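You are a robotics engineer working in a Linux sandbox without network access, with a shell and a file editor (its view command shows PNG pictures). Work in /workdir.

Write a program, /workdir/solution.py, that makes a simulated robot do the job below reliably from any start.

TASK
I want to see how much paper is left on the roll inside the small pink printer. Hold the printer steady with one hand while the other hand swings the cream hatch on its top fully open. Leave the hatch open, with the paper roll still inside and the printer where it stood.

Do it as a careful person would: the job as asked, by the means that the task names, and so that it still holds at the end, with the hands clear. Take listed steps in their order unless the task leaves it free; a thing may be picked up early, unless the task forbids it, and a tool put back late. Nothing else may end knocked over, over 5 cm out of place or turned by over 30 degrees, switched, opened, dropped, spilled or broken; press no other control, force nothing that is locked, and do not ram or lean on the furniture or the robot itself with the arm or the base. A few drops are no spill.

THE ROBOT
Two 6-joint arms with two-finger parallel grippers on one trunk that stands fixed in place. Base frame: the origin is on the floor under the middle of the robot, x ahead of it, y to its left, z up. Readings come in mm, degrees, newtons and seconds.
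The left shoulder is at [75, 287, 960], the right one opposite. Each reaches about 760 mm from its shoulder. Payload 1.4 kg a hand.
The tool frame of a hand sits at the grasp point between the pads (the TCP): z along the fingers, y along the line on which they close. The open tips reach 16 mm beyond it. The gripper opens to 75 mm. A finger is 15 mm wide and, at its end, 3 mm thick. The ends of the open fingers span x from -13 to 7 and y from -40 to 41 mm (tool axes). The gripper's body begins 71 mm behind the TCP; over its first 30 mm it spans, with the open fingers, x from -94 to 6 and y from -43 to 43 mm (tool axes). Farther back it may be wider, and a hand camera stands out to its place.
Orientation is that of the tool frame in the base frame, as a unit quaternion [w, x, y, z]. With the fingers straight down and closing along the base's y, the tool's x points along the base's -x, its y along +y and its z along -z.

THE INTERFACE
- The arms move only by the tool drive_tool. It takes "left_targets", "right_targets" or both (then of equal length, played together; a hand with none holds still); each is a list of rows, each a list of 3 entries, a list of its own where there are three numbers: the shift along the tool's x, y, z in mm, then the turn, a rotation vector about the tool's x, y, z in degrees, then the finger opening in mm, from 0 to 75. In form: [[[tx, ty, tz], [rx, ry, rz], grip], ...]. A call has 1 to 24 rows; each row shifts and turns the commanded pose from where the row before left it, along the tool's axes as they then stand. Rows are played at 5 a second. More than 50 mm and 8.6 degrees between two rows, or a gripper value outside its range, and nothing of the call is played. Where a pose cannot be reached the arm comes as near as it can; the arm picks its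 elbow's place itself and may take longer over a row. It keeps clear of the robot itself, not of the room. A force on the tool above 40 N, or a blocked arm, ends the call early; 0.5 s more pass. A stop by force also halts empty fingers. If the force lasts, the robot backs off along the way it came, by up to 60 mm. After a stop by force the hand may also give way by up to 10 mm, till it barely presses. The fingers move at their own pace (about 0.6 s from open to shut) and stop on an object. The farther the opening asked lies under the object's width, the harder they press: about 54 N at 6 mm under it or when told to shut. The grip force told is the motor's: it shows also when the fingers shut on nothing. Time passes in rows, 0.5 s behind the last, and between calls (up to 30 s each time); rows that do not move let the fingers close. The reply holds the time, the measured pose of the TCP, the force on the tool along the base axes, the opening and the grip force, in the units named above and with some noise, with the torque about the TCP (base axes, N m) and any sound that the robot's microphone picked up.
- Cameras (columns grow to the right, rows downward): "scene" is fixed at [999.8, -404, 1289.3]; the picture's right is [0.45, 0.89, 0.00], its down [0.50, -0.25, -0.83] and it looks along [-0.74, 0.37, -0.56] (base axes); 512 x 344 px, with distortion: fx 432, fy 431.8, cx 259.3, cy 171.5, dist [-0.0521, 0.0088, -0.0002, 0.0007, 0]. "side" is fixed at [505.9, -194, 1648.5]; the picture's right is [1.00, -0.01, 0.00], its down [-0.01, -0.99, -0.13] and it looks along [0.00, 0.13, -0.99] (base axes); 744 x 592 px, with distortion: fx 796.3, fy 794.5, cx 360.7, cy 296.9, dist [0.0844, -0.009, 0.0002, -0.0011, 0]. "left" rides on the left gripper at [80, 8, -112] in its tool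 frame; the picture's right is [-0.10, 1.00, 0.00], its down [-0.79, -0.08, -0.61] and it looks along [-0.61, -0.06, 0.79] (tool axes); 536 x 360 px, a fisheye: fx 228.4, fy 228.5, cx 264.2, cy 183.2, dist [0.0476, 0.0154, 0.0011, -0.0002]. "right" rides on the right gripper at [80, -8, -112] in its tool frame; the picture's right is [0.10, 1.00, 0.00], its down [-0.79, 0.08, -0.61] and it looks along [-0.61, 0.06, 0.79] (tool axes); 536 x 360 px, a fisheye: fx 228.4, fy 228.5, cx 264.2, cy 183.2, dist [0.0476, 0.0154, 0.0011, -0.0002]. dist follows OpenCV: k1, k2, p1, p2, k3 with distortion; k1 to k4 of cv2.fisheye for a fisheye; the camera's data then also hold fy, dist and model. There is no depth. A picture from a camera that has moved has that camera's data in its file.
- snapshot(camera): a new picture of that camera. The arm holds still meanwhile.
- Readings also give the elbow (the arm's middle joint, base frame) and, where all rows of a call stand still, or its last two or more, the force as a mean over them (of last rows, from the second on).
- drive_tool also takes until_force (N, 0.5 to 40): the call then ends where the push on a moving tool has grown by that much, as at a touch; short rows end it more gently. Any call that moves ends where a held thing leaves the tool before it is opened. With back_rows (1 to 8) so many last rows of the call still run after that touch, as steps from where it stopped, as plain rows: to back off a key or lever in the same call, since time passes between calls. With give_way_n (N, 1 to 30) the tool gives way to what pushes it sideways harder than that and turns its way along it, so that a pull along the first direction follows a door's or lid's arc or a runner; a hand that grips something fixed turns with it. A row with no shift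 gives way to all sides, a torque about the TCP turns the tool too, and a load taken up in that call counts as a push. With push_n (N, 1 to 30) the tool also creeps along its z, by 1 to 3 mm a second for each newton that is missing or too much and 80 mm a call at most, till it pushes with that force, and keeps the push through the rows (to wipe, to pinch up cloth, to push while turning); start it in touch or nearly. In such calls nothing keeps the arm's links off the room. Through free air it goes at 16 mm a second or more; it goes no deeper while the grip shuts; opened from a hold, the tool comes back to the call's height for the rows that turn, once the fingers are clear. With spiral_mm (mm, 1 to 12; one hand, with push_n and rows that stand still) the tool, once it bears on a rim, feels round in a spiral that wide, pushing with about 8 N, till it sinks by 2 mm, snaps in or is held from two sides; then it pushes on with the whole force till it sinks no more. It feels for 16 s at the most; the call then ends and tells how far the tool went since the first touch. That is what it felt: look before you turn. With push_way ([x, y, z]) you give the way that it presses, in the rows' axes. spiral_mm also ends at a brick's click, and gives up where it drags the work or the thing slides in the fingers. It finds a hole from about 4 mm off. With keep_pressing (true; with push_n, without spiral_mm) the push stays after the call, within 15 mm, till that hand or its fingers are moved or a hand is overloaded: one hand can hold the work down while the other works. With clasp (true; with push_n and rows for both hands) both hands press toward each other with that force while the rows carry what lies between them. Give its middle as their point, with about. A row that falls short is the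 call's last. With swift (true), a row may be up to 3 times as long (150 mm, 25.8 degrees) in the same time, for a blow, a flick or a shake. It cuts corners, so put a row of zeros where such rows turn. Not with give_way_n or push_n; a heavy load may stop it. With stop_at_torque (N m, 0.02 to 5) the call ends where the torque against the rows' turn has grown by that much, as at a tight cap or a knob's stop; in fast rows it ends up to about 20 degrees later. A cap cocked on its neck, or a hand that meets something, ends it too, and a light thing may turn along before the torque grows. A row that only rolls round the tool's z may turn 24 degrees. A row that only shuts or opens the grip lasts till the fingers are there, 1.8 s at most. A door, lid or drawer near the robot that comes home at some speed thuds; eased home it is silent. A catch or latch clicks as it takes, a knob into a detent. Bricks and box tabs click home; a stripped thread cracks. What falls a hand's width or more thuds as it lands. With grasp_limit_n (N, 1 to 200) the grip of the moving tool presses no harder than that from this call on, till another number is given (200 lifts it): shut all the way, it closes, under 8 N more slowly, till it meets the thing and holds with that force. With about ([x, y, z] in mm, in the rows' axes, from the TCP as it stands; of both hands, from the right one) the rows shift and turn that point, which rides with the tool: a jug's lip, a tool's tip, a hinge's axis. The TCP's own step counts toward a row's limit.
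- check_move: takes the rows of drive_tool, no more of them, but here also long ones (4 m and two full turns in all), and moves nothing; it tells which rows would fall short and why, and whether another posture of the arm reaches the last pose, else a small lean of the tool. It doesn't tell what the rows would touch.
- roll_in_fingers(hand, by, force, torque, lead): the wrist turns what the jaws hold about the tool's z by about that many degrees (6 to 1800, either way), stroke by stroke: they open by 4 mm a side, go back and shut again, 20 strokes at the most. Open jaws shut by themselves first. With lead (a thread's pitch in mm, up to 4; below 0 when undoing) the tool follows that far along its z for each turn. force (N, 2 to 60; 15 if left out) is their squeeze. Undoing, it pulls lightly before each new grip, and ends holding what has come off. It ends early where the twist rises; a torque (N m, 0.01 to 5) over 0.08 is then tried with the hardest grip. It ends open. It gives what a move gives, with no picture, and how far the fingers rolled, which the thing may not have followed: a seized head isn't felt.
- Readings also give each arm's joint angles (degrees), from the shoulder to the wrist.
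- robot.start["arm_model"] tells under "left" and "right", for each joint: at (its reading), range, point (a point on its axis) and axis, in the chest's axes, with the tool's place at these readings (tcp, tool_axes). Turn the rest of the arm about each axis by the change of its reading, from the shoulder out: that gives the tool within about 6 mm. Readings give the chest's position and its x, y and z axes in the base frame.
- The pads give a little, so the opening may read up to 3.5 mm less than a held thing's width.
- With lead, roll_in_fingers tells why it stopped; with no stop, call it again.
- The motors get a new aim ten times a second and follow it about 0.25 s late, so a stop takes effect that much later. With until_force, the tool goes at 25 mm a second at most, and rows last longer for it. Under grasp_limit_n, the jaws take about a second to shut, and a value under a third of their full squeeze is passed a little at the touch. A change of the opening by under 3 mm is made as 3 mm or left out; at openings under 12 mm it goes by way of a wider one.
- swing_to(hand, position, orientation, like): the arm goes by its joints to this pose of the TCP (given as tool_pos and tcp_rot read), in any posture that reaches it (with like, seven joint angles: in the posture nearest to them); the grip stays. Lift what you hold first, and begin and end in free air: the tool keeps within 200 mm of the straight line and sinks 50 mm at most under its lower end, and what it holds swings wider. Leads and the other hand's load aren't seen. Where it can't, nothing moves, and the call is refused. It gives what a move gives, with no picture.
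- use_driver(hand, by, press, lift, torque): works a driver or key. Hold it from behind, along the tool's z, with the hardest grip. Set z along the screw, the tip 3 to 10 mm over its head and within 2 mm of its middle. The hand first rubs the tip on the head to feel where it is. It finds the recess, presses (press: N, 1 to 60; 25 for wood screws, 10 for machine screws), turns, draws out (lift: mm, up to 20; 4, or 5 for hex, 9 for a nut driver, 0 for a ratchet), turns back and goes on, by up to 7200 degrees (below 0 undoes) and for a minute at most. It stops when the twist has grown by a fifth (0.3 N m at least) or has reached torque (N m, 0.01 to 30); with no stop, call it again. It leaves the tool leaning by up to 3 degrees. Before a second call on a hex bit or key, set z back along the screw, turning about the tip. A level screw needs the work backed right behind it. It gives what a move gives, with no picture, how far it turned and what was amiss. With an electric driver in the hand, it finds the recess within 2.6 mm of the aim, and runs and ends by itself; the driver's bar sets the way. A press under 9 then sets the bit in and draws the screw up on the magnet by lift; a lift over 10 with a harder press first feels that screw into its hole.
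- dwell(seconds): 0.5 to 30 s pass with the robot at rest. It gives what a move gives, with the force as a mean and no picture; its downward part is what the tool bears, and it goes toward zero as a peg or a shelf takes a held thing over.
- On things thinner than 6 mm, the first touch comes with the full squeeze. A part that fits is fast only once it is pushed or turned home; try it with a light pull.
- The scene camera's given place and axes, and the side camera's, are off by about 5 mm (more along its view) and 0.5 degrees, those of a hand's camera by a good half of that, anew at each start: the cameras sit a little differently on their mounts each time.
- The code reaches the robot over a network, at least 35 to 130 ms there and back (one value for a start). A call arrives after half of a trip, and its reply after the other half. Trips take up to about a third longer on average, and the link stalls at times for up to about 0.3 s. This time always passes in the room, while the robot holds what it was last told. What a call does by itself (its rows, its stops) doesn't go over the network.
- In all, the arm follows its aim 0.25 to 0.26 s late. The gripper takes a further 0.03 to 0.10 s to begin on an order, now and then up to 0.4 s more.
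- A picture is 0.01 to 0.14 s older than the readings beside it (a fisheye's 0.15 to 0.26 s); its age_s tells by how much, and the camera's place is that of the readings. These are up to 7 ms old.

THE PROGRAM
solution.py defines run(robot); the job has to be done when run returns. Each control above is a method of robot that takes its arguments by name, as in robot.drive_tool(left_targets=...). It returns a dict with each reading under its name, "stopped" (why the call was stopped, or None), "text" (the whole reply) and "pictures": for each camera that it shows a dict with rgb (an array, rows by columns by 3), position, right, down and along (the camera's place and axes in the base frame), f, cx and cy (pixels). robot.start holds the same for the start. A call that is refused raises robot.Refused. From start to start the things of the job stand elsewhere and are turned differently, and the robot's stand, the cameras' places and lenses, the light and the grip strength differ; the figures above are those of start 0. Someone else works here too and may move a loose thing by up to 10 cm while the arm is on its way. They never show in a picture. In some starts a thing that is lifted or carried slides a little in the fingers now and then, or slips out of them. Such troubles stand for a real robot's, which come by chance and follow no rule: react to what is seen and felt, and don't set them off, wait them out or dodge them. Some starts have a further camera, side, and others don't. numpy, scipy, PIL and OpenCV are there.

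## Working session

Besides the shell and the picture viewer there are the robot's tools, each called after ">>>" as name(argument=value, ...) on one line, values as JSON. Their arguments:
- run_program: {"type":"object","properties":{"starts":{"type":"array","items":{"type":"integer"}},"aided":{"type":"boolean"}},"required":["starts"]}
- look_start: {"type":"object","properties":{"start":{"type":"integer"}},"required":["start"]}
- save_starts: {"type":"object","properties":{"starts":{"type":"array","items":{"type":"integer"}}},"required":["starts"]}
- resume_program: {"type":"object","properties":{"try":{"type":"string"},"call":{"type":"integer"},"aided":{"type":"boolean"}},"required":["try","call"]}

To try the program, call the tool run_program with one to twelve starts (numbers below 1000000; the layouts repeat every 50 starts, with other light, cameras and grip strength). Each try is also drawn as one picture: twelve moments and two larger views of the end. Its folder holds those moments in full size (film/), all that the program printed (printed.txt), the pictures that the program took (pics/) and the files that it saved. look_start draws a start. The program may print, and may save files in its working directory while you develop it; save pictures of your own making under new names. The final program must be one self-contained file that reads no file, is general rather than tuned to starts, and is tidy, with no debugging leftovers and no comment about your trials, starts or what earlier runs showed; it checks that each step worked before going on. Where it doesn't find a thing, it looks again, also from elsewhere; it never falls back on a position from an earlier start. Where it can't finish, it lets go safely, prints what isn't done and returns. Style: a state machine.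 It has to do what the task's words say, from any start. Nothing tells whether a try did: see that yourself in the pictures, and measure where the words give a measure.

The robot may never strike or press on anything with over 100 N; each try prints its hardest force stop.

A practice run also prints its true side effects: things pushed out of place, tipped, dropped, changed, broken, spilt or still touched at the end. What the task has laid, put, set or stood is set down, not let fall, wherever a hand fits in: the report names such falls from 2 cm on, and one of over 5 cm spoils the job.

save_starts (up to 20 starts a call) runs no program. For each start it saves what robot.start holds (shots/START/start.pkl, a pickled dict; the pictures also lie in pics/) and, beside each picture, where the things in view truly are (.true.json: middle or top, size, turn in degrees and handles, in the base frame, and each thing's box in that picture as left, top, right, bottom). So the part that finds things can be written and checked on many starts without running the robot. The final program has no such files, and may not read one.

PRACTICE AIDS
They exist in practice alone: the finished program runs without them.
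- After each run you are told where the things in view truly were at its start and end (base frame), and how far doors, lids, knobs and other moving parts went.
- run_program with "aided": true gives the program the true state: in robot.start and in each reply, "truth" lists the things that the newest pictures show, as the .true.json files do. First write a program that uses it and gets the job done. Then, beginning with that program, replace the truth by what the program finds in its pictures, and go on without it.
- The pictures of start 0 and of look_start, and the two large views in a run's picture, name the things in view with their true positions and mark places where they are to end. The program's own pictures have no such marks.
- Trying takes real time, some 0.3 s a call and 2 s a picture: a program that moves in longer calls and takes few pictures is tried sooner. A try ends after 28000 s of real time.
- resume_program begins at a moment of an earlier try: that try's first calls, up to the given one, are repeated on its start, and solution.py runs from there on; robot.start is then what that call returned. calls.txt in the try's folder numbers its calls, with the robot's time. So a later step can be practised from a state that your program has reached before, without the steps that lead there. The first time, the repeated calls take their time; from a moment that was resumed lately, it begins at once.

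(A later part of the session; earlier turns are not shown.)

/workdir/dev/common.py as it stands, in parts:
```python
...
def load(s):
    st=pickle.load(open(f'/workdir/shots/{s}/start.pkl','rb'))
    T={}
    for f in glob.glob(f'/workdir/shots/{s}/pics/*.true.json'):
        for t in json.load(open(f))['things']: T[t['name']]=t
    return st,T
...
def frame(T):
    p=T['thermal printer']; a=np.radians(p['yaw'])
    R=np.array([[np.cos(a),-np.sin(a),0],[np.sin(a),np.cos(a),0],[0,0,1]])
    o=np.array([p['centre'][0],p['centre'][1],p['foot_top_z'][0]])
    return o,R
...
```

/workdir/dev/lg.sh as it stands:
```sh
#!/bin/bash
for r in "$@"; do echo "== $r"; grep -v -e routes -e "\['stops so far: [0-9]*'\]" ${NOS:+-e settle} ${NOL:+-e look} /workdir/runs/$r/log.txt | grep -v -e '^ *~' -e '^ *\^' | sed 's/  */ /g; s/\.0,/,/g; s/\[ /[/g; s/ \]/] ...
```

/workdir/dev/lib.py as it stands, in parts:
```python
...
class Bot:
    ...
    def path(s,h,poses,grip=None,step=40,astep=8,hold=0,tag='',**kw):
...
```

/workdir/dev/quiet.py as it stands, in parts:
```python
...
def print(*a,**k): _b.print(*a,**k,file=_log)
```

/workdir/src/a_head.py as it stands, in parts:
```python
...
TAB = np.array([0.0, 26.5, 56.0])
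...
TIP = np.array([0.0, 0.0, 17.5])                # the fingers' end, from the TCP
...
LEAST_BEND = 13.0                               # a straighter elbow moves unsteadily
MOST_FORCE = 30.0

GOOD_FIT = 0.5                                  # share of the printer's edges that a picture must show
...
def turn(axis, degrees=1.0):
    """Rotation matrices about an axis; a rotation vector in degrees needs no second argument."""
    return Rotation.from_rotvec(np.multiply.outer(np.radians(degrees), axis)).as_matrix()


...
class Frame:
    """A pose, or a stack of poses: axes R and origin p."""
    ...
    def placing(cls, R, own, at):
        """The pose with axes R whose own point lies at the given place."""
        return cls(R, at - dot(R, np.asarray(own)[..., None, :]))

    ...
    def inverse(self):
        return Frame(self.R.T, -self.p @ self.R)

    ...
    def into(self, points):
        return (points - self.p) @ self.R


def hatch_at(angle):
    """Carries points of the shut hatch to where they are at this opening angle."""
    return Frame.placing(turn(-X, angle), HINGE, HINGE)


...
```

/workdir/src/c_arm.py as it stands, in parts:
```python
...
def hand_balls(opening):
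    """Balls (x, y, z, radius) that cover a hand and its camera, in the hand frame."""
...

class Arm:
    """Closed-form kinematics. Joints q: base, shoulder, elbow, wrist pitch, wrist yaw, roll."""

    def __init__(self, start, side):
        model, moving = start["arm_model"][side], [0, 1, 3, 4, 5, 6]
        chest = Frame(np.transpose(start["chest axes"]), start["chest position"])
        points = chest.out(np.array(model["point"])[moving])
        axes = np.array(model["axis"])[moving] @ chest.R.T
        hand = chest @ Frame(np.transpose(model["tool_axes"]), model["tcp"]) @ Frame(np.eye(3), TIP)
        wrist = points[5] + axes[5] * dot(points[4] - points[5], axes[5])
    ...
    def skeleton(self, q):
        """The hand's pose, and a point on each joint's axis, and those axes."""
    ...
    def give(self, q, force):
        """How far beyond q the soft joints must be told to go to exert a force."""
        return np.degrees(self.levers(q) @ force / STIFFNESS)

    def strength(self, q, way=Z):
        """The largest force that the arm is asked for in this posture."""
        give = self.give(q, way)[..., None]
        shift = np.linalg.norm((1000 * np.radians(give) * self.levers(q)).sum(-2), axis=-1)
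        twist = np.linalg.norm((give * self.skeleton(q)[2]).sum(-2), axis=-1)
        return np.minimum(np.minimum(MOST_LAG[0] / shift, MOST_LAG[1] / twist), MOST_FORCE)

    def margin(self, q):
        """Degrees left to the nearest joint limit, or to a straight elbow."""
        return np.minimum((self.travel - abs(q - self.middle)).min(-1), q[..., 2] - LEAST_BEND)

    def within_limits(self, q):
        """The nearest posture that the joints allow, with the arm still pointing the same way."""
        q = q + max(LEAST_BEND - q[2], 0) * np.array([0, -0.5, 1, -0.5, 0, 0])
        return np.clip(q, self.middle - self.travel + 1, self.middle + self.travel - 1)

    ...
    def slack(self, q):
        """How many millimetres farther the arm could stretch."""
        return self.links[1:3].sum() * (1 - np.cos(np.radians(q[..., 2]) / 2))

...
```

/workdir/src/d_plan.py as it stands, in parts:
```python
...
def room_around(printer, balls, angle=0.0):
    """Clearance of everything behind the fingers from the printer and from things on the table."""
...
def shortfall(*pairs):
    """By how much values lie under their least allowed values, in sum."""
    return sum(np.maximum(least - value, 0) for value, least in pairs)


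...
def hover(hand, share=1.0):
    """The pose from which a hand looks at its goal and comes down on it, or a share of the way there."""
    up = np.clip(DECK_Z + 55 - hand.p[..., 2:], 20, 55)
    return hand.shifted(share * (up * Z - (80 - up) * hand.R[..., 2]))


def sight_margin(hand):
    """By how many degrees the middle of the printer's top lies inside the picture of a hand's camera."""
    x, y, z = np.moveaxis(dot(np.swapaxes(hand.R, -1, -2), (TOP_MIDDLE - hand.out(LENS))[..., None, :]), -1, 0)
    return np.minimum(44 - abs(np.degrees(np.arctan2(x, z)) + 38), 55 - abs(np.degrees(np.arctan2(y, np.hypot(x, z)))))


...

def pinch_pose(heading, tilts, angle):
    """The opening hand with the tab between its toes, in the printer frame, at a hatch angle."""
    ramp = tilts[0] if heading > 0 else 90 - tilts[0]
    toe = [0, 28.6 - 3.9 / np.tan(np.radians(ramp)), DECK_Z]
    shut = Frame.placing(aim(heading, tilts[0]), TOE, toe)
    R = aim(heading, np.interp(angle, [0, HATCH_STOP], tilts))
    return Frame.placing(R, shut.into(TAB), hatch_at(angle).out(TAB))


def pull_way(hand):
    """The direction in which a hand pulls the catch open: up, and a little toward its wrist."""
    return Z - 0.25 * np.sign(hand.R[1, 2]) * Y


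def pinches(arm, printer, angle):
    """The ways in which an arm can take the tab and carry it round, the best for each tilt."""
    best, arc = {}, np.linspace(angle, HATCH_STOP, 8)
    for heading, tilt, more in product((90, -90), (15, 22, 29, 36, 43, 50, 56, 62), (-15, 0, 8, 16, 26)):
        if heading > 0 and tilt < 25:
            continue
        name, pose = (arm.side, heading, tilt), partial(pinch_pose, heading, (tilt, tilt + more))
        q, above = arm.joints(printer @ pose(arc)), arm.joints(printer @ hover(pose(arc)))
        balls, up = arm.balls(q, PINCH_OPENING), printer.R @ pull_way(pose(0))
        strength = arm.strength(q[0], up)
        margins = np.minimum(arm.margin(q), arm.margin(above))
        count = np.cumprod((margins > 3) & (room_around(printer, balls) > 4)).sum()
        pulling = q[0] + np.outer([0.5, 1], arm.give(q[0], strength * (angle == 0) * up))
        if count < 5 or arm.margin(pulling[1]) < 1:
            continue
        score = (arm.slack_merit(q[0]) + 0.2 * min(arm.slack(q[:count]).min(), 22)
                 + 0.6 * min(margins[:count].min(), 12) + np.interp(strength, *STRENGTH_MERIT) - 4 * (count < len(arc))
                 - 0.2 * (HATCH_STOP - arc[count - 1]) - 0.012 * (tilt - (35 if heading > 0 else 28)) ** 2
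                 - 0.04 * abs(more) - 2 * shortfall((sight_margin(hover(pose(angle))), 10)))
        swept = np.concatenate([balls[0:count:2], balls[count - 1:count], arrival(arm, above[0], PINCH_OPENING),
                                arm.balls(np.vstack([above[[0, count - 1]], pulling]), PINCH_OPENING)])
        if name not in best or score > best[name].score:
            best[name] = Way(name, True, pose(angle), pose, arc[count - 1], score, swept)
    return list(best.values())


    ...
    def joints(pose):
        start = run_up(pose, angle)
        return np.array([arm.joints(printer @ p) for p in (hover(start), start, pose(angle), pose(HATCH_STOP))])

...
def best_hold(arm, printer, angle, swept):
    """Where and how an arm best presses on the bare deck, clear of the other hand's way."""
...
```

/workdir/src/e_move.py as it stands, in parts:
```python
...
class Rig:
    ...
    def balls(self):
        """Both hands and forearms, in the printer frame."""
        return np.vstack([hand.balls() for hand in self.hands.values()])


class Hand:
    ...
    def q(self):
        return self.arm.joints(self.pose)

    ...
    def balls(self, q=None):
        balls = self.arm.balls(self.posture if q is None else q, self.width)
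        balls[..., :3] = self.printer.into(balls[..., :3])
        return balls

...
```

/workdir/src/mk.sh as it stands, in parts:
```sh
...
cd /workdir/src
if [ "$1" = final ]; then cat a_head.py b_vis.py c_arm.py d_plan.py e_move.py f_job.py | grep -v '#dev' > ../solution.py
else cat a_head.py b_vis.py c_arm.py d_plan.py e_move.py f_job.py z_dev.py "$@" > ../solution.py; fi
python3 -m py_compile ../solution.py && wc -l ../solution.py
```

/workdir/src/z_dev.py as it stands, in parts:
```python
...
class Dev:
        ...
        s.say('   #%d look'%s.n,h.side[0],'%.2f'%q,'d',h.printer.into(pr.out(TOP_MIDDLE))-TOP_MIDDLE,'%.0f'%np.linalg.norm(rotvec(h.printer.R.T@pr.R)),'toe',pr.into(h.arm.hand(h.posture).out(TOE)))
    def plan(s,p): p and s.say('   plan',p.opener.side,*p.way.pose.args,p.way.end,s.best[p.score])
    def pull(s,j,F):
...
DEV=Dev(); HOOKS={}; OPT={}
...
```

```bash
cd /workdir; NOS=1 NOL=1 dev/lg.sh 026_start37 | sed -n 7,40p; cd dev; cat > t37.py <<'E'
from common import load,frame
for f in ('a_head','c_arm','d_plan','z_dev'): exec(open(f'/workdir/src/{f}.py').read())
st,_=load(37); arm=Arm(st,'right')
print('mid',arm.middle,'travel',arm.travel,'links',arm.links,'wrist',arm.wrist,'base',arm.base); print(st['arm_model']['right']['range'])
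L=pickle.load(open('/workdir/runs/026_start37/log.pkl','rb'))
for n,r in L['reads']:
    if n<60: continue
    w,x,y,z=r['right_tcp_rot']; R=Rotation.from_quat([x,y,z,w]).as_matrix(); h=Frame.placing(R,-TIP,np.array(r['right_tool_pos'])); q=arm.joints(h)
    print(n,h.p,q,'m %.1f'%arm.margin(q),r['right_joint angles'],r['right_opening'],[ (k,v) for k,v in r.items() if 'reach' in k])
E
python3 t37.py
```

```text
 sight [536 360] 0 0.0 0.83 [528.4 89.5 805.] [1.3 -1.5 83.6]
 angle 1.1 False lid -0.0 d [0 0 0] 0 0
STATE choose
 plan right -90 (43, 43) 105.0 [27. 7. -146. 58. -79.] cap 20 H 30 clear 8 room 25 slack 139 margin 41 apart 8 lens 111
STATE touch
STATE poise
STATE hold
STATE pinch
STATE unlatch
 #50 pull 11.5 ang 20.0 r 61.3 x 3.4 F [2. -1. 6.] w 27.4 | H [1. 2. -27.] lid 16.3 d [0 0 1] 0 0
STATE swing
 #54 pull -4.0 ang 40.5 r 59.6 x 4.1 F [-0. 4. 4.] w 27.4 | H [1. 2. -27.] lid 36.6 d [0 0 0] 0 0
 #56 pull -4.0 ang 64.5 r 59.5 x 4.3 F [-0. 4. 2.] w 27.4 | H [1. 2. -27.] lid 60.8 d [0 0 0] 0 0
 #58 pull -4.0 ang 86.0 r 60.8 x 4.7 F [0. 4. -0.] w 27.4 | H [1. 2. -27.] lid 81.4 d [0 0 0] 0 0
 #60 pull -4.0 ang 97.5 r 61.1 x 3.8 F [0. 4. -1.] w 27.4 | H [1. 2. -27.] lid 93.1 d [0 0 0] 0 0
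 #62 pull -4.0 ang 103.9 r 61.9 x 3.8 F [0. 4. -1.] w 27.4 | H [1. 2. -27.] lid 99.5 d [0 0 0] 0 0
 #64 pull -4.0 ang 109.3 r 62.5 x 3.8 F [0. 4. -2.] w 27.4 | H [1. 2. -27.] lid 105.0 d [0 0 0] 0 0
 #66 pull -4.0 ang 110.2 r 62.3 x 3.8 F [-0. 4. -2.] w 27.4 | H [1. 2. -27.] lid 105.0 d [0 0 0] 0 0
 #68 pull -6.5 ang 111.2 r 62.2 x 3.8 F [0. 6. -3.] w 27.4 | H [1. 2. -27.] lid 105.0 d [0 0 0] 0 0
 #70 pull -9.0 ang 112.7 r 62.1 x 3.7 F [0. 9. -4.] w 27.4 | H [1. 2. -27.] lid 105.0 d [0 0 0] 0 0
STATE withdraw
 !! #73 ['right hand out of reach, approached as far as the arm can: row 4 (row 4: the arm would meet the other arm; short by 6.0 mm and 0.0 degrees)']
TROUBLE a move of the right arm ended early: right hand out of reach, approached as far as the arm can
STATE withdraw
 !! #75 ['right hand out of reach, approached as far as the arm can: row 1 (row 1: the arm would meet the other arm; short by 8.0 mm and 0.0 degrees)']
TROUBLE a move of the right arm ended early: right hand out of reach, approached as far as the arm can
STATE withdraw
 !! #77 ['right hand out of reach, approached as far as the arm can: row 1 (row 1: the arm would meet the other arm; short by 8.0 mm and 0.0 degrees)']
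TROUBLE a move of the right arm ended early: right hand out of reach, approached as far as the arm can
STATE withdraw
 !! #79 ['right hand out of reach, approached as far as the arm can: row 1 (row 1: the arm would meet the other arm; short by 8.0 mm and 0.0 degrees)']
TROUBLE a move of the right arm ended early: right hand out of reach, approached as far as the arm can
STATE withdraw
 !! #81 ['right hand out of reach, approached as far as the arm can: row 1 (row 1: the arm would meet the other arm; short by 7.0 mm and 0.0 degrees)']
mid [  12.5   15.    74.7   13.8   -0.  -180. ] travel [160.5 103.   86.5  88.   88.  118. ] links [ 20.  264.  252.2  74. ] wrist [ -44.     0.  -183.8] base [  59.9 -300.   959.8]
[[-148.0, 173.0], [-88.0, 118.0], [0.0, 0.0], [2.0, 175.0], [-88.0, 88.0], [2.0, 178.0], [-118.0, 118.0]]
61 [443.1 104.9 865.7] [  54.8   49.2   49.    56.1  -36.3 -125.6] m 36.0 [54.8, 49.2, 0.0, 62.7, 42.4, 126.3, 54.5] 27.4 []
63 [437.4 105.6 864.2] [  55.3   48.7   50.2   55.9  -36.3 -124.8] m 37.2 [55.4, 48.7, 0.0, 64.1, 42.1, 126.4, 55.2] 27.4 []
65 [436.7 105.8 863.8] [  55.5   48.1   51.6   54.6  -36.8 -124.7] m 38.6 [55.5, 48.0, 0.0, 65.6, 40.6, 126.8, 55.2] 27.4 []
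67 [435.7 106.  863.2] [  55.6   48.1   51.7   54.6  -36.7 -124.8] m 38.7 [55.6, 48.0, 0.0, 65.8, 40.6, 126.8, 55.2] 27.4 []
69 [434.3 106.1 862.4] [  55.8   47.9   52.2   54.3  -36.7 -124.8] m 39.2 [55.8, 47.9, 0.0, 66.0, 40.5, 126.7, 55.2] 27.4 []
71 [439.3 104.2 865.1] [  55.4   47.9   52.    54.   -37.5 -124.8] m 39.0 [55.4, 47.8, 0.0, 66.0, 40.0, 127.5, 55.2] 27.4 []
72 [439.1 103.9 864.8] [  55.4   47.9   52.1   54.   -37.5 -124.9] m 39.1 [55.5, 47.8, 0.0, 66.0, 40.1, 127.5, 55.2] 40.3 []
73 [425.3 102.3 882.7] [  56.5   46.2   50.3   59.6  -37.6 -123.4] m 37.3 [56.5, 46.2, 0.0, 64.1, 45.8, 127.5, 56.5] 40.3 [('right hand out of reach, approached as far as the arm can', 'row 4 (row 4: the arm would meet the other arm; short by 6.0 mm and 0.0 degrees)')]
74 [425.3 102.4 882.8] [  56.5   46.2   50.2   59.6  -37.6 -123.4] m 37.2 [56.5, 46.2, 0.0, 64.1, 45.8, 127.5, 56.5] 40.3 []
75 [425.3 102.6 882.9] [  56.5   46.1   50.4   59.4  -37.5 -123.6] m 37.4 [56.5, 46.2, 0.0, 64.1, 45.8, 127.5, 56.5] 40.3 [('right hand out of reach, approached as far as the arm can', 'row 1 (row 1: the arm would meet the other arm; short by 8.0 mm and 0.0 degrees)')]
76 [425.3 102.6 883. ] [  56.5   46.1   50.4   59.4  -37.5 -123.6] m 37.4 [56.5, 46.2, 0.0, 64.1, 45.8, 127.5, 56.5] 40.3 []
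77 [425.3 102.7 883.1] [  56.5   46.1   50.4   59.4  -37.5 -123.6] m 37.4 [56.5, 46.2, 0.0, 64.1, 45.8, 127.5, 56.5] 40.3 [('right hand out of reach, approached as far as the arm can', 'row 1 (row 1: the arm would meet the other arm; short by 8.0 mm and 0.0 degrees)')]
78 [425.3 102.7 883.2] [  56.5   46.1   50.4   59.4  -37.5 -123.6] m 37.4 [56.5, 46.2, 0.0, 64.1, 45.8, 127.5, 56.5] 40.3 []
79 [425.3 102.7 883.3] [  56.5   46.1   50.3   59.5  -37.5 -123.6] m 37.3 [56.5, 46.2, 0.0, 64.1, 45.8, 127.5, 56.5] 40.3 [('right hand out of reach, approached as far as the arm can', 'row 1 (row 1: the arm would meet the other arm; short by 8.0 mm and 0.0 degrees)')]
80 [425.3 102.7 883.4] [  56.5   46.1   50.3   59.5  -37.5 -123.6] m 37.3 [56.5, 46.2, 0.0, 64.1, 45.8, 127.5, 56.5] 40.3 []
81 [425.3 102.7 883.5] [  56.5   46.2   50.2   59.6  -37.5 -123.4] m 37.2 [56.6, 46.2, 0.0, 64.1, 45.8, 127.5, 56.5] 40.3 [('right hand out of reach, approached as far as the arm can', 'row 1 (row 1: the arm would meet the other arm; short by 7.0 mm and 0.0 degrees)')]
82 [425.3 102.7 883.6] [  56.5   46.2   50.2   59.6  -37.5 -123.4] m 37.2 [56.6, 46.1, 0.0, 64.1, 45.8, 127.5, 56.5] 40.3 []
83 [425.4 102.8 883.7] [  56.5   46.2   50.1   59.7  -37.5 -123.4] m 37.1 [56.6, 46.1, 0.0, 64.0, 45.8, 127.5, 56.5] 40.3 [('right hand out of reach, approached as far as the arm can', 'row 1 (row 1: the arm would meet the other arm; short by 8.0 mm and 0.0 degrees)')]
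84 [425.4 102.8 883.8] [  56.5   46.2   50.1   59.7  -37.5 -123.4] m 37.1 [56.6, 46.1, 0.0, 64.0, 45.8, 127.5, 56.5] 40.3 []
85 [425.4 102.8 883.8] [  56.5   46.2   50.1   59.7  -37.5 -123.4] m 37.1 [56.6, 46.1, 0.0, 64.0, 45.8, 127.5, 56.5] 40.3 [('right hand out of reach, approached as far as the arm can', 'row 1 (row 1: the arm would meet the other arm; short by 7.0 mm and 0.0 degrees)')]
86 [425.4 102.9 883.9] [  56.6   46.2   50.2   59.6  -37.6 -123.5] m 37.2 [56.6, 46.1, 0.0, 64.0, 45.8, 127.5, 56.5] 40.3 []
87 [425.4 103.  884. ] [  56.6   46.    50.4   59.4  -37.5 -123.5] m 37.4 [56.6, 46.1, 0.0, 64.0, 45.8, 127.5, 56.5] 40.3 [('right hand out of reach, approached as far as the arm can', 'row 1 (row 1: the arm would meet the other arm; short by 8.0 mm and 0.0 degrees)')]
```

```bash
cd /workdir/dev; cat > t37.py <<'E'
from common import load,frame
for f in ('a_head','c_arm','d_plan','z_dev'): exec(open(f'/workdir/src/{f}.py').read())
st,_=load(37); A={s:Arm(st,s) for s in('left','right')}
L=pickle.load(open('/workdir/runs/026_start37/log.pkl','rb'))
def Q(r,s):
    w,x,y,z=r[s+'_tcp_rot']; R=Rotation.from_quat([x,y,z,w]).as_matrix(); return A[s].joints(Frame.placing(R,-TIP,np.array(r[s+'_tool_pos'])))
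def near(a,b):
    d=cdist(a[:,:3],b[:,:3])-a[:,3:]-b[:,3]; i,j=np.unravel_index(d.argmin(),d.shape); return '%.0f (%d,%d)'%(d.min(),i,j)
print(len(hand_balls(0)))
for n,r in L['reads']:
    if n<26 or n>75 or n%3: continue
    qr,ql=Q(r,'right'),Q(r,'left'); a=A['left']; qc=ql+a.give(ql,-a.strength(ql)*Z)
    br=A['right'].balls(qr,40)
    print(n,'real',near(br,a.balls(ql,0)),'cmd',near(br,a.balls(qc,0)))
print(ql,qc); print(a.skeleton(ql)[1]); print(a.skeleton(qc)[1]); print(A['right'].skeleton(qr)[1])
E
python3 t37.py; cd ..; grep -l "other arm" runs/*/log.txt; grep -h -o "(row [0-9]*: [a-z][^;]*;" runs/*/log.txt | sed 's/row [0-9]*//' | sort | uniq -c
```

```text
41
27 real 34 (1,24) cmd 98 (26,45)
33 real 6 (1,2) cmd 77 (40,40)
36 real 3 (1,0) cmd 76 (40,40)
39 real 4 (1,0) cmd 75 (40,40)
45 real 5 (1,2) cmd 75 (40,40)
48 real 5 (1,2) cmd 76 (40,40)
57 real 41 (5,24) cmd 64 (42,48)
63 real 34 (7,40) cmd 52 (42,48)
69 real 32 (7,40) cmd 51 (42,48)
72 real 36 (7,40) cmd 53 (42,48)
75 real 43 (1,40) cmd 50 (42,49)
[ -3.3  46.6  90.    1.9 -46.2 139.4] [ -3.3  56.5  95.7  18.2 -26.6 145.8]
[[  60.1  300.   959.8]
 [  80.1  298.8  959.8]
 [ 271.6  287.7 1141.1]
 [ 444.7  277.7  957.9]
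 [ 493.7  274.8  902.5]
 [ 493.7  274.8  902.5]]
[[  60.1  300.   959.8]
 [  80.1  298.8  959.8]
 [ 299.8  286.1 1105.5]
 [ 417.2  279.3  882.3]
 [ 429.6  278.5  809.4]
 [ 429.6  278.5  809.4]]
[[  59.9 -300.   959.8]
 [  71.  -283.3  959.8]
 [ 175.9 -124.6 1142.8]
 [ 314.1   84.4 1113.9]
 [ 330.7  109.6 1046.4]
 [ 330.7  109.6 1046.4]]
runs/026_start37/log.txt
      1 (: the arm is stretched;
      8 (: the arm would meet the other arm;
```

```bash
cd /workdir/dev; cat > t35.py <<'E'
from common import load,frame
for f in ('a_head','c_arm','d_plan','z_dev'): exec(open(f'/workdir/src/{f}.py').read())
st,T=load(35); A={s:Arm(st,s) for s in('left','right')}
o,P=frame(T); pr=Frame(P,o); print(o,A['left'].base,A['right'].base)
for a,b in permutations(A.values()):
    W=pinches(a,pr,0)
    print(a.side,[(w.name[1:],round(w.score),w.end) for w in W])
    for w in sorted(W,key=lambda w:-w.score)[:9]:
        h,s=best_hold(b,pr,0,w.swept); print('  ',w.name,s,DEV.best[s])
a=A['left']
for t in (29,36,43,50,56,62,68,74):
    p=pinch_pose(-90,(t,t),np.array([0.,50,105])); q=a.joints(pr@p); print(t,q[0],a.slack(q),a.margin(q),room_around(pr,a.balls(q,40)),a.strength(q[0]))
E
python3 t35.py; python3 - <<'E'
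import sys; sys.path.insert(0,'/workdir/dev')
from common import *
v=[]
for s in range(47):
    st,T=load(s); p=T['thermal printer']; v.append((s,*map(int,p['centre'][:2]),int(p['yaw']),int(max(np.hypot(p['centre'][0]-60,p['centre'][1]-y) for y in(-300,300)))))
print(sorted(v,key=lambda t:-t[-1])[:14]); v=np.array(v); print(v.min(0),v.max(0))
E
```

```text
[ 592. -196.  750.] [ 60.2 299.9 960. ] [  60.  -300.1  960. ]
left []
right []
29 [-38.7  81.3   0.   78.8 -21.6 225.4] [0. 0. 0.] [-13. -13. -13.] [ 40.9  80.5 106.7] 30.0
36 [-37.3  81.9   0.   73.4 -27.  224.6] [0. 0. 0.] [-13. -13. -13.] [ 37.   78.  108.9] 27.376745760497876
43 [-35.9  82.8   0.   67.4 -32.5 223.2] [0. 0. 0.] [-13. -13. -13.] [ 33.   75.9 101. ] 24.586209515137288
50 [-34.6  84.1   0.   60.5 -38.  220.9] [0. 0. 0.] [-13. -13. -13.] [29.2 73.5 88. ] 22.483317436269186
56 [-33.5  85.6   0.   53.6 -42.4 218.1] [0. 0. 0.] [-13. -13. -13.] [22.3 63.9 76. ] 21.1178720555599
62 [-32.6  87.5   0.   45.6 -46.6 214.3] [0. 0. 0.] [-13. -13. -13.] [ 8.8 51.3 63.2] 20.086890378638092
68 [-31.8  89.8   0.   36.2 -50.4 209.3] [0.  0.  9.3] [-13.  -13.    8.8] [-5.6 37.8 48.2] 19.343636722823703
74 [-31.2  92.6   0.   25.  -53.6 202.8] [ 0.   0.  21.8] [-13.  -13.   20.4] [-20.5  23.4  32.6] 18.843381671459504
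[(35, 592, -196, 2, 727), (30, 619, -140, 158, 711), (16, 590, 126, 99, 679), (18, 612, 81, -112, 670), (13, 593, -103, 140, 668), (33, 592, -92, 39, 660), (4, 586, -92, 9, 656), (3, 609, 58, 105, 655), (38, 619, 33, -60, 650), (0, 576, -91, -111, 647), (15, 591, 69, -53, 646), (1, 568, -89, -169, 639), (9, 550, 109, -21, 638), (5, 599, 35, 125, 634)]
[   0  417 -196 -169  480] [ 46 619 136 173 727]
```

```bash
cd /workdir/dev; nproc; cat > tcov.py <<'E'
import sys
from common import load,frame
from multiprocessing import Pool
for f in ('a_head','c_arm','d_plan','z_dev'): exec(open(f'/workdir/src/{f}.py').read())
st,T=load(35); A=[Arm(st,s) for s in('left','right')]
def one(v):
    pr=Frame(turn(Z,v[2]),[v[0],v[1],750]); W=[(a,w) for a in A for w in pinches(a,pr,0)]
    return max([a.slack(a.joints(pr@w.start)) for a,w in W],default=-1)
g=np.random.default_rng(0); V=np.c_[g.uniform(420,625,1200),np.clip(g.normal(0,90,1200),-210,210),g.uniform(-180,180,1200)]
with Pool() as p: S=np.array(p.map(one,V))
print('none',(S<0).mean(),'<15',(S<15).mean(),'<25',(S<25).mean()); print(V[S<0].round()[:40].tolist())
E
OMP_NUM_THREADS=1 python3 tcov.py
cat >> t37.py <<'E'
print('links only: real',near(br[41:],a.balls(ql,0)[41:]),'real any-to-link',near(br,a.balls(ql,0)[41:]),near(br[41:],a.balls(ql,0)))
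E
python3 t37.py | tail -1; cat ../src/x1.py
```

```text
2
none 0.015833333333333335 <15 0.019166666666666665 <25 0.025833333333333333
[[607.0, -54.0, -175.0], [597.0, -142.0, -153.0], [587.0, 156.0, 0.0], [621.0, -35.0, 179.0], [621.0, 16.0, -175.0], [617.0, 135.0, -13.0], [607.0, 80.0, -8.0], [600.0, 144.0, 8.0], [588.0, -94.0, -180.0], [609.0, 196.0, 157.0], [604.0, -131.0, -159.0], [617.0, 152.0, 10.0], [622.0, -102.0, -175.0], [613.0, -100.0, 2.0], [595.0, 132.0, 4.0], [618.0, -35.0, -176.0], [612.0, -21.0, -4.0], [594.0, 151.0, 176.0], [618.0, 131.0, 9.0]]
links only: real 44 (1,7) real any-to-link 44 (42,7) 44 (1,48)
def _bias(h,tag):
    c=h.command; e=[]
    for sg in (1,-1):
        h.drive(c+sg*np.array([2,-2,-2,4,4,4.]),c); e.append(h.command-h.q)
    DEV.say(tag,np.mean(e,0),np.abs(e[0]-e[1])/2)
def _held(j):
    h=j.holder; q=h.anchor
    for F in np.arange(20,38,1.):
        c=q+h.arm.give(q,-F*h.printer.R@Z); A,B=h.arm.hand(c),h.pose; last=(F,c-h.q,'mm %.0f deg %.1f'%(np.linalg.norm(A.out(-TIP)-B.out(-TIP)),np.linalg.norm(rotvec(A.R@B.R.T))),j.rig.reading[h.side+'_force'])
        before=h.q
        try: h.exert(q,-F*Z)
        except Trouble as t: DEV.say('blocked',*last,'after-before',h.q-before); h.command=before; break
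        ok=last
    DEV.say('last ok',*ok)
    h.relax(); here=h.local; h.move(here.shifted(15*Z),hover(here).shifted(30*Z))
    _bias(h,'bias')
    pose=h.arm.hand(h.command); x,y,z,w=Rotation.from_matrix(pose.R).as_quat()
    j.rig.reading=DEV.swing_to(hand=h.side,position=pose.out(-TIP).tolist(),orientation=[w,x,y,z],like=j.rig.reading[h.side+'_joint angles'])
    DEV.say('swung',h.command-h.q,j.rig.reading['text'][:300])
    _bias(h,'bias after swing'); _bias(j.opener,'other')
    raise ValueError
HOOKS.update(held=_held)
```

```bash
cd /workdir/dev; cat > tgap.py <<'E'
import glob
from common import load,frame
for f in ('a_head','c_arm','d_plan','z_dev'): exec(open(f'/workdir/src/{f}.py').read())
st,_=load(37); A={s:Arm(st,s) for s in('left','right')}
def Q(r,s):
    w,x,y,z=r[s+'_tcp_rot']; R=Rotation.from_quat([x,y,z,w]).as_matrix(); return A[s].joints(Frame.placing(R,-TIP,np.array(r[s+'_tool_pos'])))
out=[]
for f in sorted(glob.glob('/workdir/runs/*/log.pkl')):
    try: L=pickle.load(open(f,'rb'))
    except Exception: continue
    best=(999,)
    for n,r in L['reads']:
        try: a,b=(A[s].balls(Q(r,s),20) for s in A)
        except Exception: continue
        sk=[A[s].skeleton(Q(r,s))[1] for s in A]
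        P=[np.vstack([np.linspace(p[i],p[i+1],30) for i in (1,2,3)]) for p in sk]
        d=(cdist(a[:,:3],b[:,:3])-a[:,3:]-b[:,3])[41:,41:]; i,j=np.unravel_index(d.argmin(),d.shape)
        best=min(best,(int(d.min()),int(i),int(j),int(cdist(*P).min()),n))
    out.append((best,f.split('/')[-2]))
print(len(out)); print(*sorted(out)[:16],sep='\n')
E
python3 tgap.py
```

```text
Traceback (most recent call last):
  File "/workdir/dev/tgap.py", line 12, in <module>
    for n,r in L['reads']:
               ~^^^^^^^^^
TypeError: list indices must be integers or slices, not str
```

```bash
cd /workdir/dev; sed -i "s/    best=(999,)/    if not isinstance(L,dict) or 'reads' not in L: continue\n    best=(999,)/" tgap.py; python3 tgap.py
```

```text
63
((18, 4, 1, 174, 54), '016_start1')
((20, 4, 1, 176, 32), '015_start1')
((23, 1, 3, 170, 94), '019_start14')
((27, 4, 1, 176, 36), '014_start1')
((27, 5, 8, 108, 31), '017_start2')
((27, 6, 1, 176, 122), '018_start17')
((30, 5, 7, 112, 104), '018_start2')
((31, 1, 6, 165, 78), '015_start11')
((33, 6, 5, 115, 31), '017_start65')
((33, 6, 5, 116, 152), '022_start59')
((36, 4, 1, 182, 104), '020_start31')
((42, 6, 1, 173, 63), '026_start37')
((43, 7, 5, 127, 77), '016_start9')
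((59, 1, 3, 200, 27), '013_start11')
((63, 4, 1, 195, 27), '017_start10')
((64, 5, 1, 200, 29), '013_start25')
```

```bash
cd /workdir/dev; cat > tsl.py <<'E'
import glob
from common import load,frame
for f in ('a_head','c_arm','d_plan','z_dev'): exec(open(f'/workdir/src/{f}.py').read())
st,_=load(37); A={s:Arm(st,s) for s in('left','right')}
def P(r,s):
    w,x,y,z=r[s+'_tcp_rot']; R=Rotation.from_quat([x,y,z,w]).as_matrix(); return Frame.placing(R,-TIP,np.array(r[s+'_tool_pos']))
out=[]
for f in sorted(glob.glob('/workdir/runs/0[12]*/log.pkl')):
    L=pickle.load(open(f,'rb'))
    if not isinstance(L,dict) or 'reads' not in L or 'views' not in L: continue
    for s in A:
        for v in L['views']:
            if v['cam']!=s or not v['printer'] or 'thermal printer' not in v['T']: continue
            rs=[r for n,r in L['reads'] if n<v['n']]
            if not rs: continue
            h=P(rs[-1],s); loc=Frame(*v['printer']).inverse()@h
            if loc.p[2]<66 and abs(loc.p[0])<50:
                o,R=frame(v['T']); a=A[s]; out.append((a.slack(a.joints(Frame(R,o)@loc)),a.slack(a.joints(h)))); break
o=np.array(out); d=o[:,1]-o[:,0]; print(len(o),d.mean(),d.std()); k=o[:,0]<60; print(np.c_[o[k,0],d[k]][np.argsort(o[k,0])].round().astype(int).tolist())
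E
python3 tsl.py
```

```text
105 -1.9740789978055095 8.720546527139495
[[12, -9], [16, -4], [17, -1], [19, -1], [23, -8], [23, 3], [23, 3], [24, -2], [24, 1], [26, -15], [27, -3], [29, 5], [29, 2], [29, -4], [29, 3], [31, -3], [31, 2], [31, -4], [31, -3], [32, -3], [32, 10], [35, 2], [36, -1], [36, 7], [36, -30], [36, 0], [37, 10], [38, 13], [52, -8], [53, 1], [57, 2], [58, 3], [60, -13]]
```

```bash
cd /workdir/dev; cat ed.py; cat > e1.py <<'E'
from ed import *
import re
def rep(f,a,b):
    p='/workdir/src/'+f; s=open(p).read(); assert s.count(a)==1,(f,a,s.count(a)); open(p,'w').write(s.replace(a,b))
rep('c_arm.py','''class Arm:
''','''def bent(q):
    """The posture with the elbow bent enough, and the arm still pointing the same way."""
    return q + np.maximum(LEAST_BEND + 4 - q[..., 2:3], 0) * [0, -0.5, 1, -0.5, 0, 0]


class Arm:
''')
rep('c_arm.py','''        """The nearest posture that the joints allow, with the arm still pointing the same way."""
        q = q + max(LEAST_BEND - q[2], 0) * np.array([0, -0.5, 1, -0.5, 0, 0])
        return np.clip(q, self''','''        return np.clip(bent(q), self''')
rep('d_plan.py','''def pinch_pose(heading, tilts, angle):''','''def pinch_pose(heading, tilts, angle, lean=0.0):''')
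rep('d_plan.py','''    return Frame.placing(R, shut.into(TAB), hatch_at(angle).out(TAB))
''','''    leading_finger = 17 * np.sign(lean) * Y
    return (Frame.placing(R, shut.into(TAB), hatch_at(angle).out(TAB))
            @ Frame.placing(turn(X, lean), leading_finger, leading_finger))


def leaning(arm, printer, pose, angle):
    """The same pinch, leaning sideways by as little as the arm needs to reach it."""
    leans = np.linspace(-MOST_LEAN, MOST_LEAN, 29)
    slack = np.array([arm.slack(arm.joints(printer @ pose(angle, lean=lean))) for lean in leans])
    return partial(pose, lean=leans[np.argmax(np.minimum(slack, 11 + arm.reserve / 3) - abs(leans))])
''')
rep('d_plan.py','''    for heading, tilt, more in product((90, -90), (15, 22, 29, 36, 43, 50, 56, 62), (-15, 0, 8, 16, 26)):
        if heading > 0 and tilt < 25:
            continue
        name, pose = (arm.side, heading, tilt), partial(pinch_pose, heading, (tilt, tilt + more))
        q, above = arm.joints(printer @ pose(arc)), arm.joints(printer @ hover(pose(arc)))
''','''    for heading, tilt, more in product((90, -90), (15, 22, 29, 36, 43, 50, 56, 62), (-15, 0, 8, 16, 26)):
        if heading > 0 and tilt < 25:
            continue
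        name = arm.side, heading, tilt
        pose = leaning(arm, printer, partial(pinch_pose, heading, (tilt, tilt + more)), angle)
        q, above = arm.joints(printer @ pose(arc)), bent(arm.joints(printer @ hover(pose(arc))))
''')
rep('d_plan.py','''                 - 0.04 * abs(more) - 2 * shortfall((sight_margin(hover(pose(angle))), 10)))
''','''                 - 0.04 * abs(more) - 2 * shortfall((sight_margin(hover(pose(angle))), 10))
                 - 0.6 * pose.keywords["lean"] ** 2)
''')
rep('a_head.py','''MOST_FORCE = 30.0
''','''MOST_LEAN = 7.0                                 # a pinch that leans more has one finger off the tab
MOST_FORCE = 30.0
''')
rep('d_plan.py','''    leading_finger = 17 * np.sign(lean) * Y
''','''    leading_finger = np.multiply.outer(17 * np.sign(lean), Y)
''')
rep('d_plan.py','''    slack = np.array([arm.slack(arm.joints(printer @ pose(angle, lean=lean))) for lean in leans])
''','''    slack = arm.slack(arm.joints(printer @ pose(angle, lean=leans)))
''')
rep('z_dev.py',"*p.way.pose.args,","*p.way.pose.args,*p.way.pose.keywords.values(),")
E
PYTHONPATH=. python3 e1.py; sed -i 's/(w.name\[1:\],round(w.score),w.end)/(*w.pose.args,float(w.pose.keywords["lean"]),round(w.score),int(w.end))/; /^a=A/,$d' t35.py; python3 t35.py; OMP_NUM_THREADS=1 python3 tcov.py
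```

```text
def sub(f,a,b):
    f='/workdir/src/'+f; s=open(f).read(); assert s.count(a)==1,(f,a,s.count(a)); open(f,'w').write(s.replace(a,b))
def between(f,a,b,new):
    f='/workdir/src/'+f; s=open(f).read(); i=s.index(a); j=s.index(b,i+1) if b else len(s); open(f,'w').write(s[:i]+new+s[j:])
[ 592. -196.  750.] [ 60.2 299.9 960. ] [  60.  -300.1  960. ]
left []
right [(90, (29, 55), 4.0, 22, 105), (90, (36, 52), 3.5, 25, 105)]
   ('right', 90, 36) 93.70289305509064 [-39.   6. -41.  68.  83.] cap 12  H 15  clear 8  room 27  slack 64  margin 40  apart 13  lens 93
   ('right', 90, 29) 94.09731512643886 [-39.   6. -43.  68.  82.] cap 12  H 15  clear 8  room 28  slack 65  margin 40  apart 14  lens 94
none 0.0025 <15 0.0175 <25 0.024166666666666666
[[587.0, 156.0, 0.0], [617.0, 135.0, -13.0], [622.0, -102.0, -175.0]]
```

```bash
cd /workdir/dev; cat > t35b.py <<'E'
from common import load,frame
for f in ('a_head','c_arm','d_plan','z_dev'): exec(open(f'/workdir/src/{f}.py').read())
st,T=load(35); a=Arm(st,'right')
o,P=frame(T); pr=Frame(P,o); arc=np.linspace(0,105,8)
for t in (36,43,50,56,62):
  for more in (16,26):
    pose=leaning(a,pr,partial(pinch_pose,90,(t,t+more)),0); q=a.joints(pr@pose(arc)); up=pr.R@pull_way(pose(0)); S=a.strength(q[0],up)
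    print(t,more,pose.keywords,q[0],'S %.0f'%S,a.give(q[0],S*up),a.slack(q).round(),a.margin(q).min().round(),room_around(pr,a.balls(q,40)).min().round())
E
python3 t35b.py | sed 's/np.float64//; s/  */ /g'
```

```text
36 16 {'lean': (3.5)} [ 6.5 67.4 24.1 80.9 35.5 -261.9] S 30 [ -2.9 -11.2 -5.9 -3.7 4.6 -0.4] [11. 9. 7. 6. 6. 7. 9. 12.] 4.0 34.0
36 26 {'lean': (3.5)} [ 6.5 67.4 24.1 80.9 35.5 -261.9] S 30 [ -2.9 -11.2 -5.9 -3.7 4.6 -0.4] [11. 10. 9. 8. 9. 12. 16. 22.] 8.0 26.0
43 16 {'lean': (3.0)} [ 4.3 68.7 23.7 81.3 42.7 -264.1] S 30 [ -2.9 -11.1 -5.8 -3.3 8.7 -0.4] [11. 9. 7. 7. 7. 9. 12. 16.] 6.0 30.0
43 26 {'lean': (3.0)} [ 4.3 68.7 23.7 81.3 42.7 -264.1] S 30 [ -2.9 -11.1 -5.8 -3.3 8.7 -0.4] [11. 9. 8. 8. 10. 13. 18. 26.] 7.0 11.0
50 16 {'lean': (3.0)} [ 2.2 69.8 24.4 80.9 49.9 -266.1] S 30 [ -2.9 -11.1 -5.8 -2.8 12.7 -0.3] [12. 10. 9. 9. 10. 13. 17. 23.] 8.0 18.0
50 26 {'lean': (3.0)} [ 2.2 69.8 24.4 80.9 49.9 -266.1] S 30 [ -2.9 -11.1 -5.8 -2.8 12.7 -0.3] [12. 10. 9. 9. 11. 16. 23. 34.] 8.0 -7.0
56 16 {'lean': (3.0)} [ 0.6 71.5 23.6 81.6 56. -268.1] S 30 [ -2.9 -11. -5.7 -2.1 15.9 -0.3] [11. 9. 8. 9. 11. 16. 21. 29.] 8.0 4.0
56 26 {'lean': (3.0)} [ 0.6 71.5 23.6 81.6 56. -268.1] S 30 [ -2.9 -11. -5.7 -2.1 15.9 -0.3] [11. 9. 8. 8. 12. 18. 29. 46.] 7.0 -20.0
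62 16 {'lean': (3.5)} [ -1. 72.6 24.5 81. 62. -269.7] S 30 [ -2.9 -11. -5.6 -1.5 19. -0.3] [12. 10. 10. 11. 15. 21. 30. 41.] 9.0 -12.0
62 26 {'lean': (3.5)} [ -1. 72.6 24.5 81. 62. -269.7] S 30 [ -2.9 -11. -5.6 -1.5 19. -0.3] [12. 9. 8. 10. 15. 25. 48. 79.] 3.0 -24.0
```

```bash
cd /workdir/dev; cat >> t35b.py <<'E'
    if more==16: ab=bent(a.joints(pr@hover(pose(arc)))); print('    ',ab[0],a.margin(ab).round(),room_around(pr,a.balls(q,40)).round(),a.margin(q[0]+a.give(q[0],S*up)))
print([(w.name,round(w.score)) for w in pinches(a,pr,0)])
E
python3 t35b.py | sed 's/np.float64//; s/  */ /g' | grep -v lean; cat t35.py; sed -n '/^def pinch_pose/,/^def nudge_pose/p' ../src/d_plan.py
```

```text
 [ 4.6 62.6 17. 94.1 35.7 -264.2] [4. 4. 4. 4. 4. 4. 4. 4.] [34. 48. 61. 72. 82. 73. 62. 48.] 5.246140192736426
 [ 2.1 64. 17. 94.8 42.9 -267.1] [4. 4. 3. 3. 3. 4. 4. 4.] [30. 44. 57. 67. 71. 61. 48. 33.] 4.885484181064193
 [ -0.3 65.7 17. 95.4 50. -270. ] [4. 4. 2. 1. 2. 3. 4. 4.] [26. 39. 52. 62. 58. 47. 34. 18.] 5.634469992810622
 [ -2.2 67.4 17. 96.5 56. -273.1] [ 4. 2. -1. -1. -0. 1. 4. 4.] [21. 35. 44. 49. 48. 35. 20. 4.] 4.978630606819536
 [ -4. 69.3 17. 97.5 62. -276.2] [ 4. 0. -3. -4. -3. -1. 2. 4.] [ 11. 20. 28. 34. 37. 24. 7. -12.] 5.911745856771603
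[(('right', 90, 29), 22), (('right', 90, 36), 25)]
from common import load,frame
for f in ('a_head','c_arm','d_plan','z_dev'): exec(open(f'/workdir/src/{f}.py').read())
st,T=load(35); A={s:Arm(st,s) for s in('left','right')}
o,P=frame(T); pr=Frame(P,o); print(o,A['left'].base,A['right'].base)
for a,b in permutations(A.values()):
    W=pinches(a,pr,0)
    print(a.side,[(*w.pose.args,float(w.pose.keywords["lean"]),round(w.score),int(w.end)) for w in W])
    for w in sorted(W,key=lambda w:-w.score)[:9]:
        h,s=best_hold(b,pr,0,w.swept); print('  ',w.name,s,DEV.best[s])
def pinch_pose(heading, tilts, angle, lean=0.0):
    """The opening hand with the tab between its toes, in the printer frame, at a hatch angle."""
    ramp = tilts[0] if heading > 0 else 90 - tilts[0]
    toe = [0, 28.6 - 3.9 / np.tan(np.radians(ramp)), DECK_Z]
    shut = Frame.placing(aim(heading, tilts[0]), TOE, toe)
    R = aim(heading, np.interp(angle, [0, HATCH_STOP], tilts))
    leading_finger = np.multiply.outer(17 * np.sign(lean), Y)
    return (Frame.placing(R, shut.into(TAB), hatch_at(angle).out(TAB))
            @ Frame.placing(turn(X, lean), leading_finger, leading_finger))


def leaning(arm, printer, pose, angle):
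    """The same pinch, leaning sideways by as little as the arm needs to reach it."""
    leans = np.linspace(-MOST_LEAN, MOST_LEAN, 29)
    slack = arm.slack(arm.joints(printer @ pose(angle, lean=leans)))
    return partial(pose, lean=leans[np.argmax(np.minimum(slack, 11 + arm.reserve / 3) - abs(leans))])


def pull_way(hand):
    """The direction in which a hand pulls the catch open: up, and a little toward its wrist."""
    return Z - 0.25 * np.sign(hand.R[1, 2]) * Y


def pinches(arm, printer, angle):
    """The ways in which an arm can take the tab and carry it round, the best for each tilt."""
    best, arc = {}, np.linspace(angle, HATCH_STOP, 8)
    for heading, tilt, more in product((90, -90), (15, 22, 29, 36, 43, 50, 56, 62), (-15, 0, 8, 16, 26)):
        if heading > 0 and tilt < 25:
            continue
        name = arm.side, heading, tilt
        pose = leaning(arm, printer, partial(pinch_pose, heading, (tilt, tilt + more)), angle)
        q, above = arm.joints(printer @ pose(arc)), bent(arm.joints(printer @ hover(pose(arc))))
        balls, up = arm.balls(q, PINCH_OPENING), printer.R @ pull_way(pose(0))
        strength = arm.strength(q[0], up)
        margins = np.minimum(arm.margin(q), arm.margin(above))
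        count = np.cumprod((margins > 3) & (room_around(printer, balls) > 4)).sum()
        pulling = q[0] + np.outer([0.5, 1], arm.give(q[0], strength * (angle == 0) * up))
        if count < 5 or arm.margin(pulling[1]) < 1:
            continue
        score = (arm.slack_merit(q[0]) + 0.2 * min(arm.slack(q[:count]).min(), 22)
                 + 0.6 * min(margins[:count].min(), 12) + np.interp(strength, *STRENGTH_MERIT) - 4 * (count < len(arc))
                 - 0.2 * (HATCH_STOP - arc[count - 1]) - 0.012 * (tilt - (35 if heading > 0 else 28)) ** 2
                 - 0.04 * abs(more) - 2 * shortfall((sight_margin(hover(pose(angle))), 10))
                 - 0.6 * pose.keywords["lean"] ** 2)
        swept = np.concatenate([balls[0:count:2], balls[count - 1:count], arrival(arm, above[0], PINCH_OPENING),
                                arm.balls(np.vstack([above[[0, count - 1]], pulling]), PINCH_OPENING)])
        if name not in best or score > best[name].score:
            best[name] = Way(name, True, pose(angle), pose, arc[count - 1], score, swept)
    return list(best.values())


def nudge_pose(values, angle):
```

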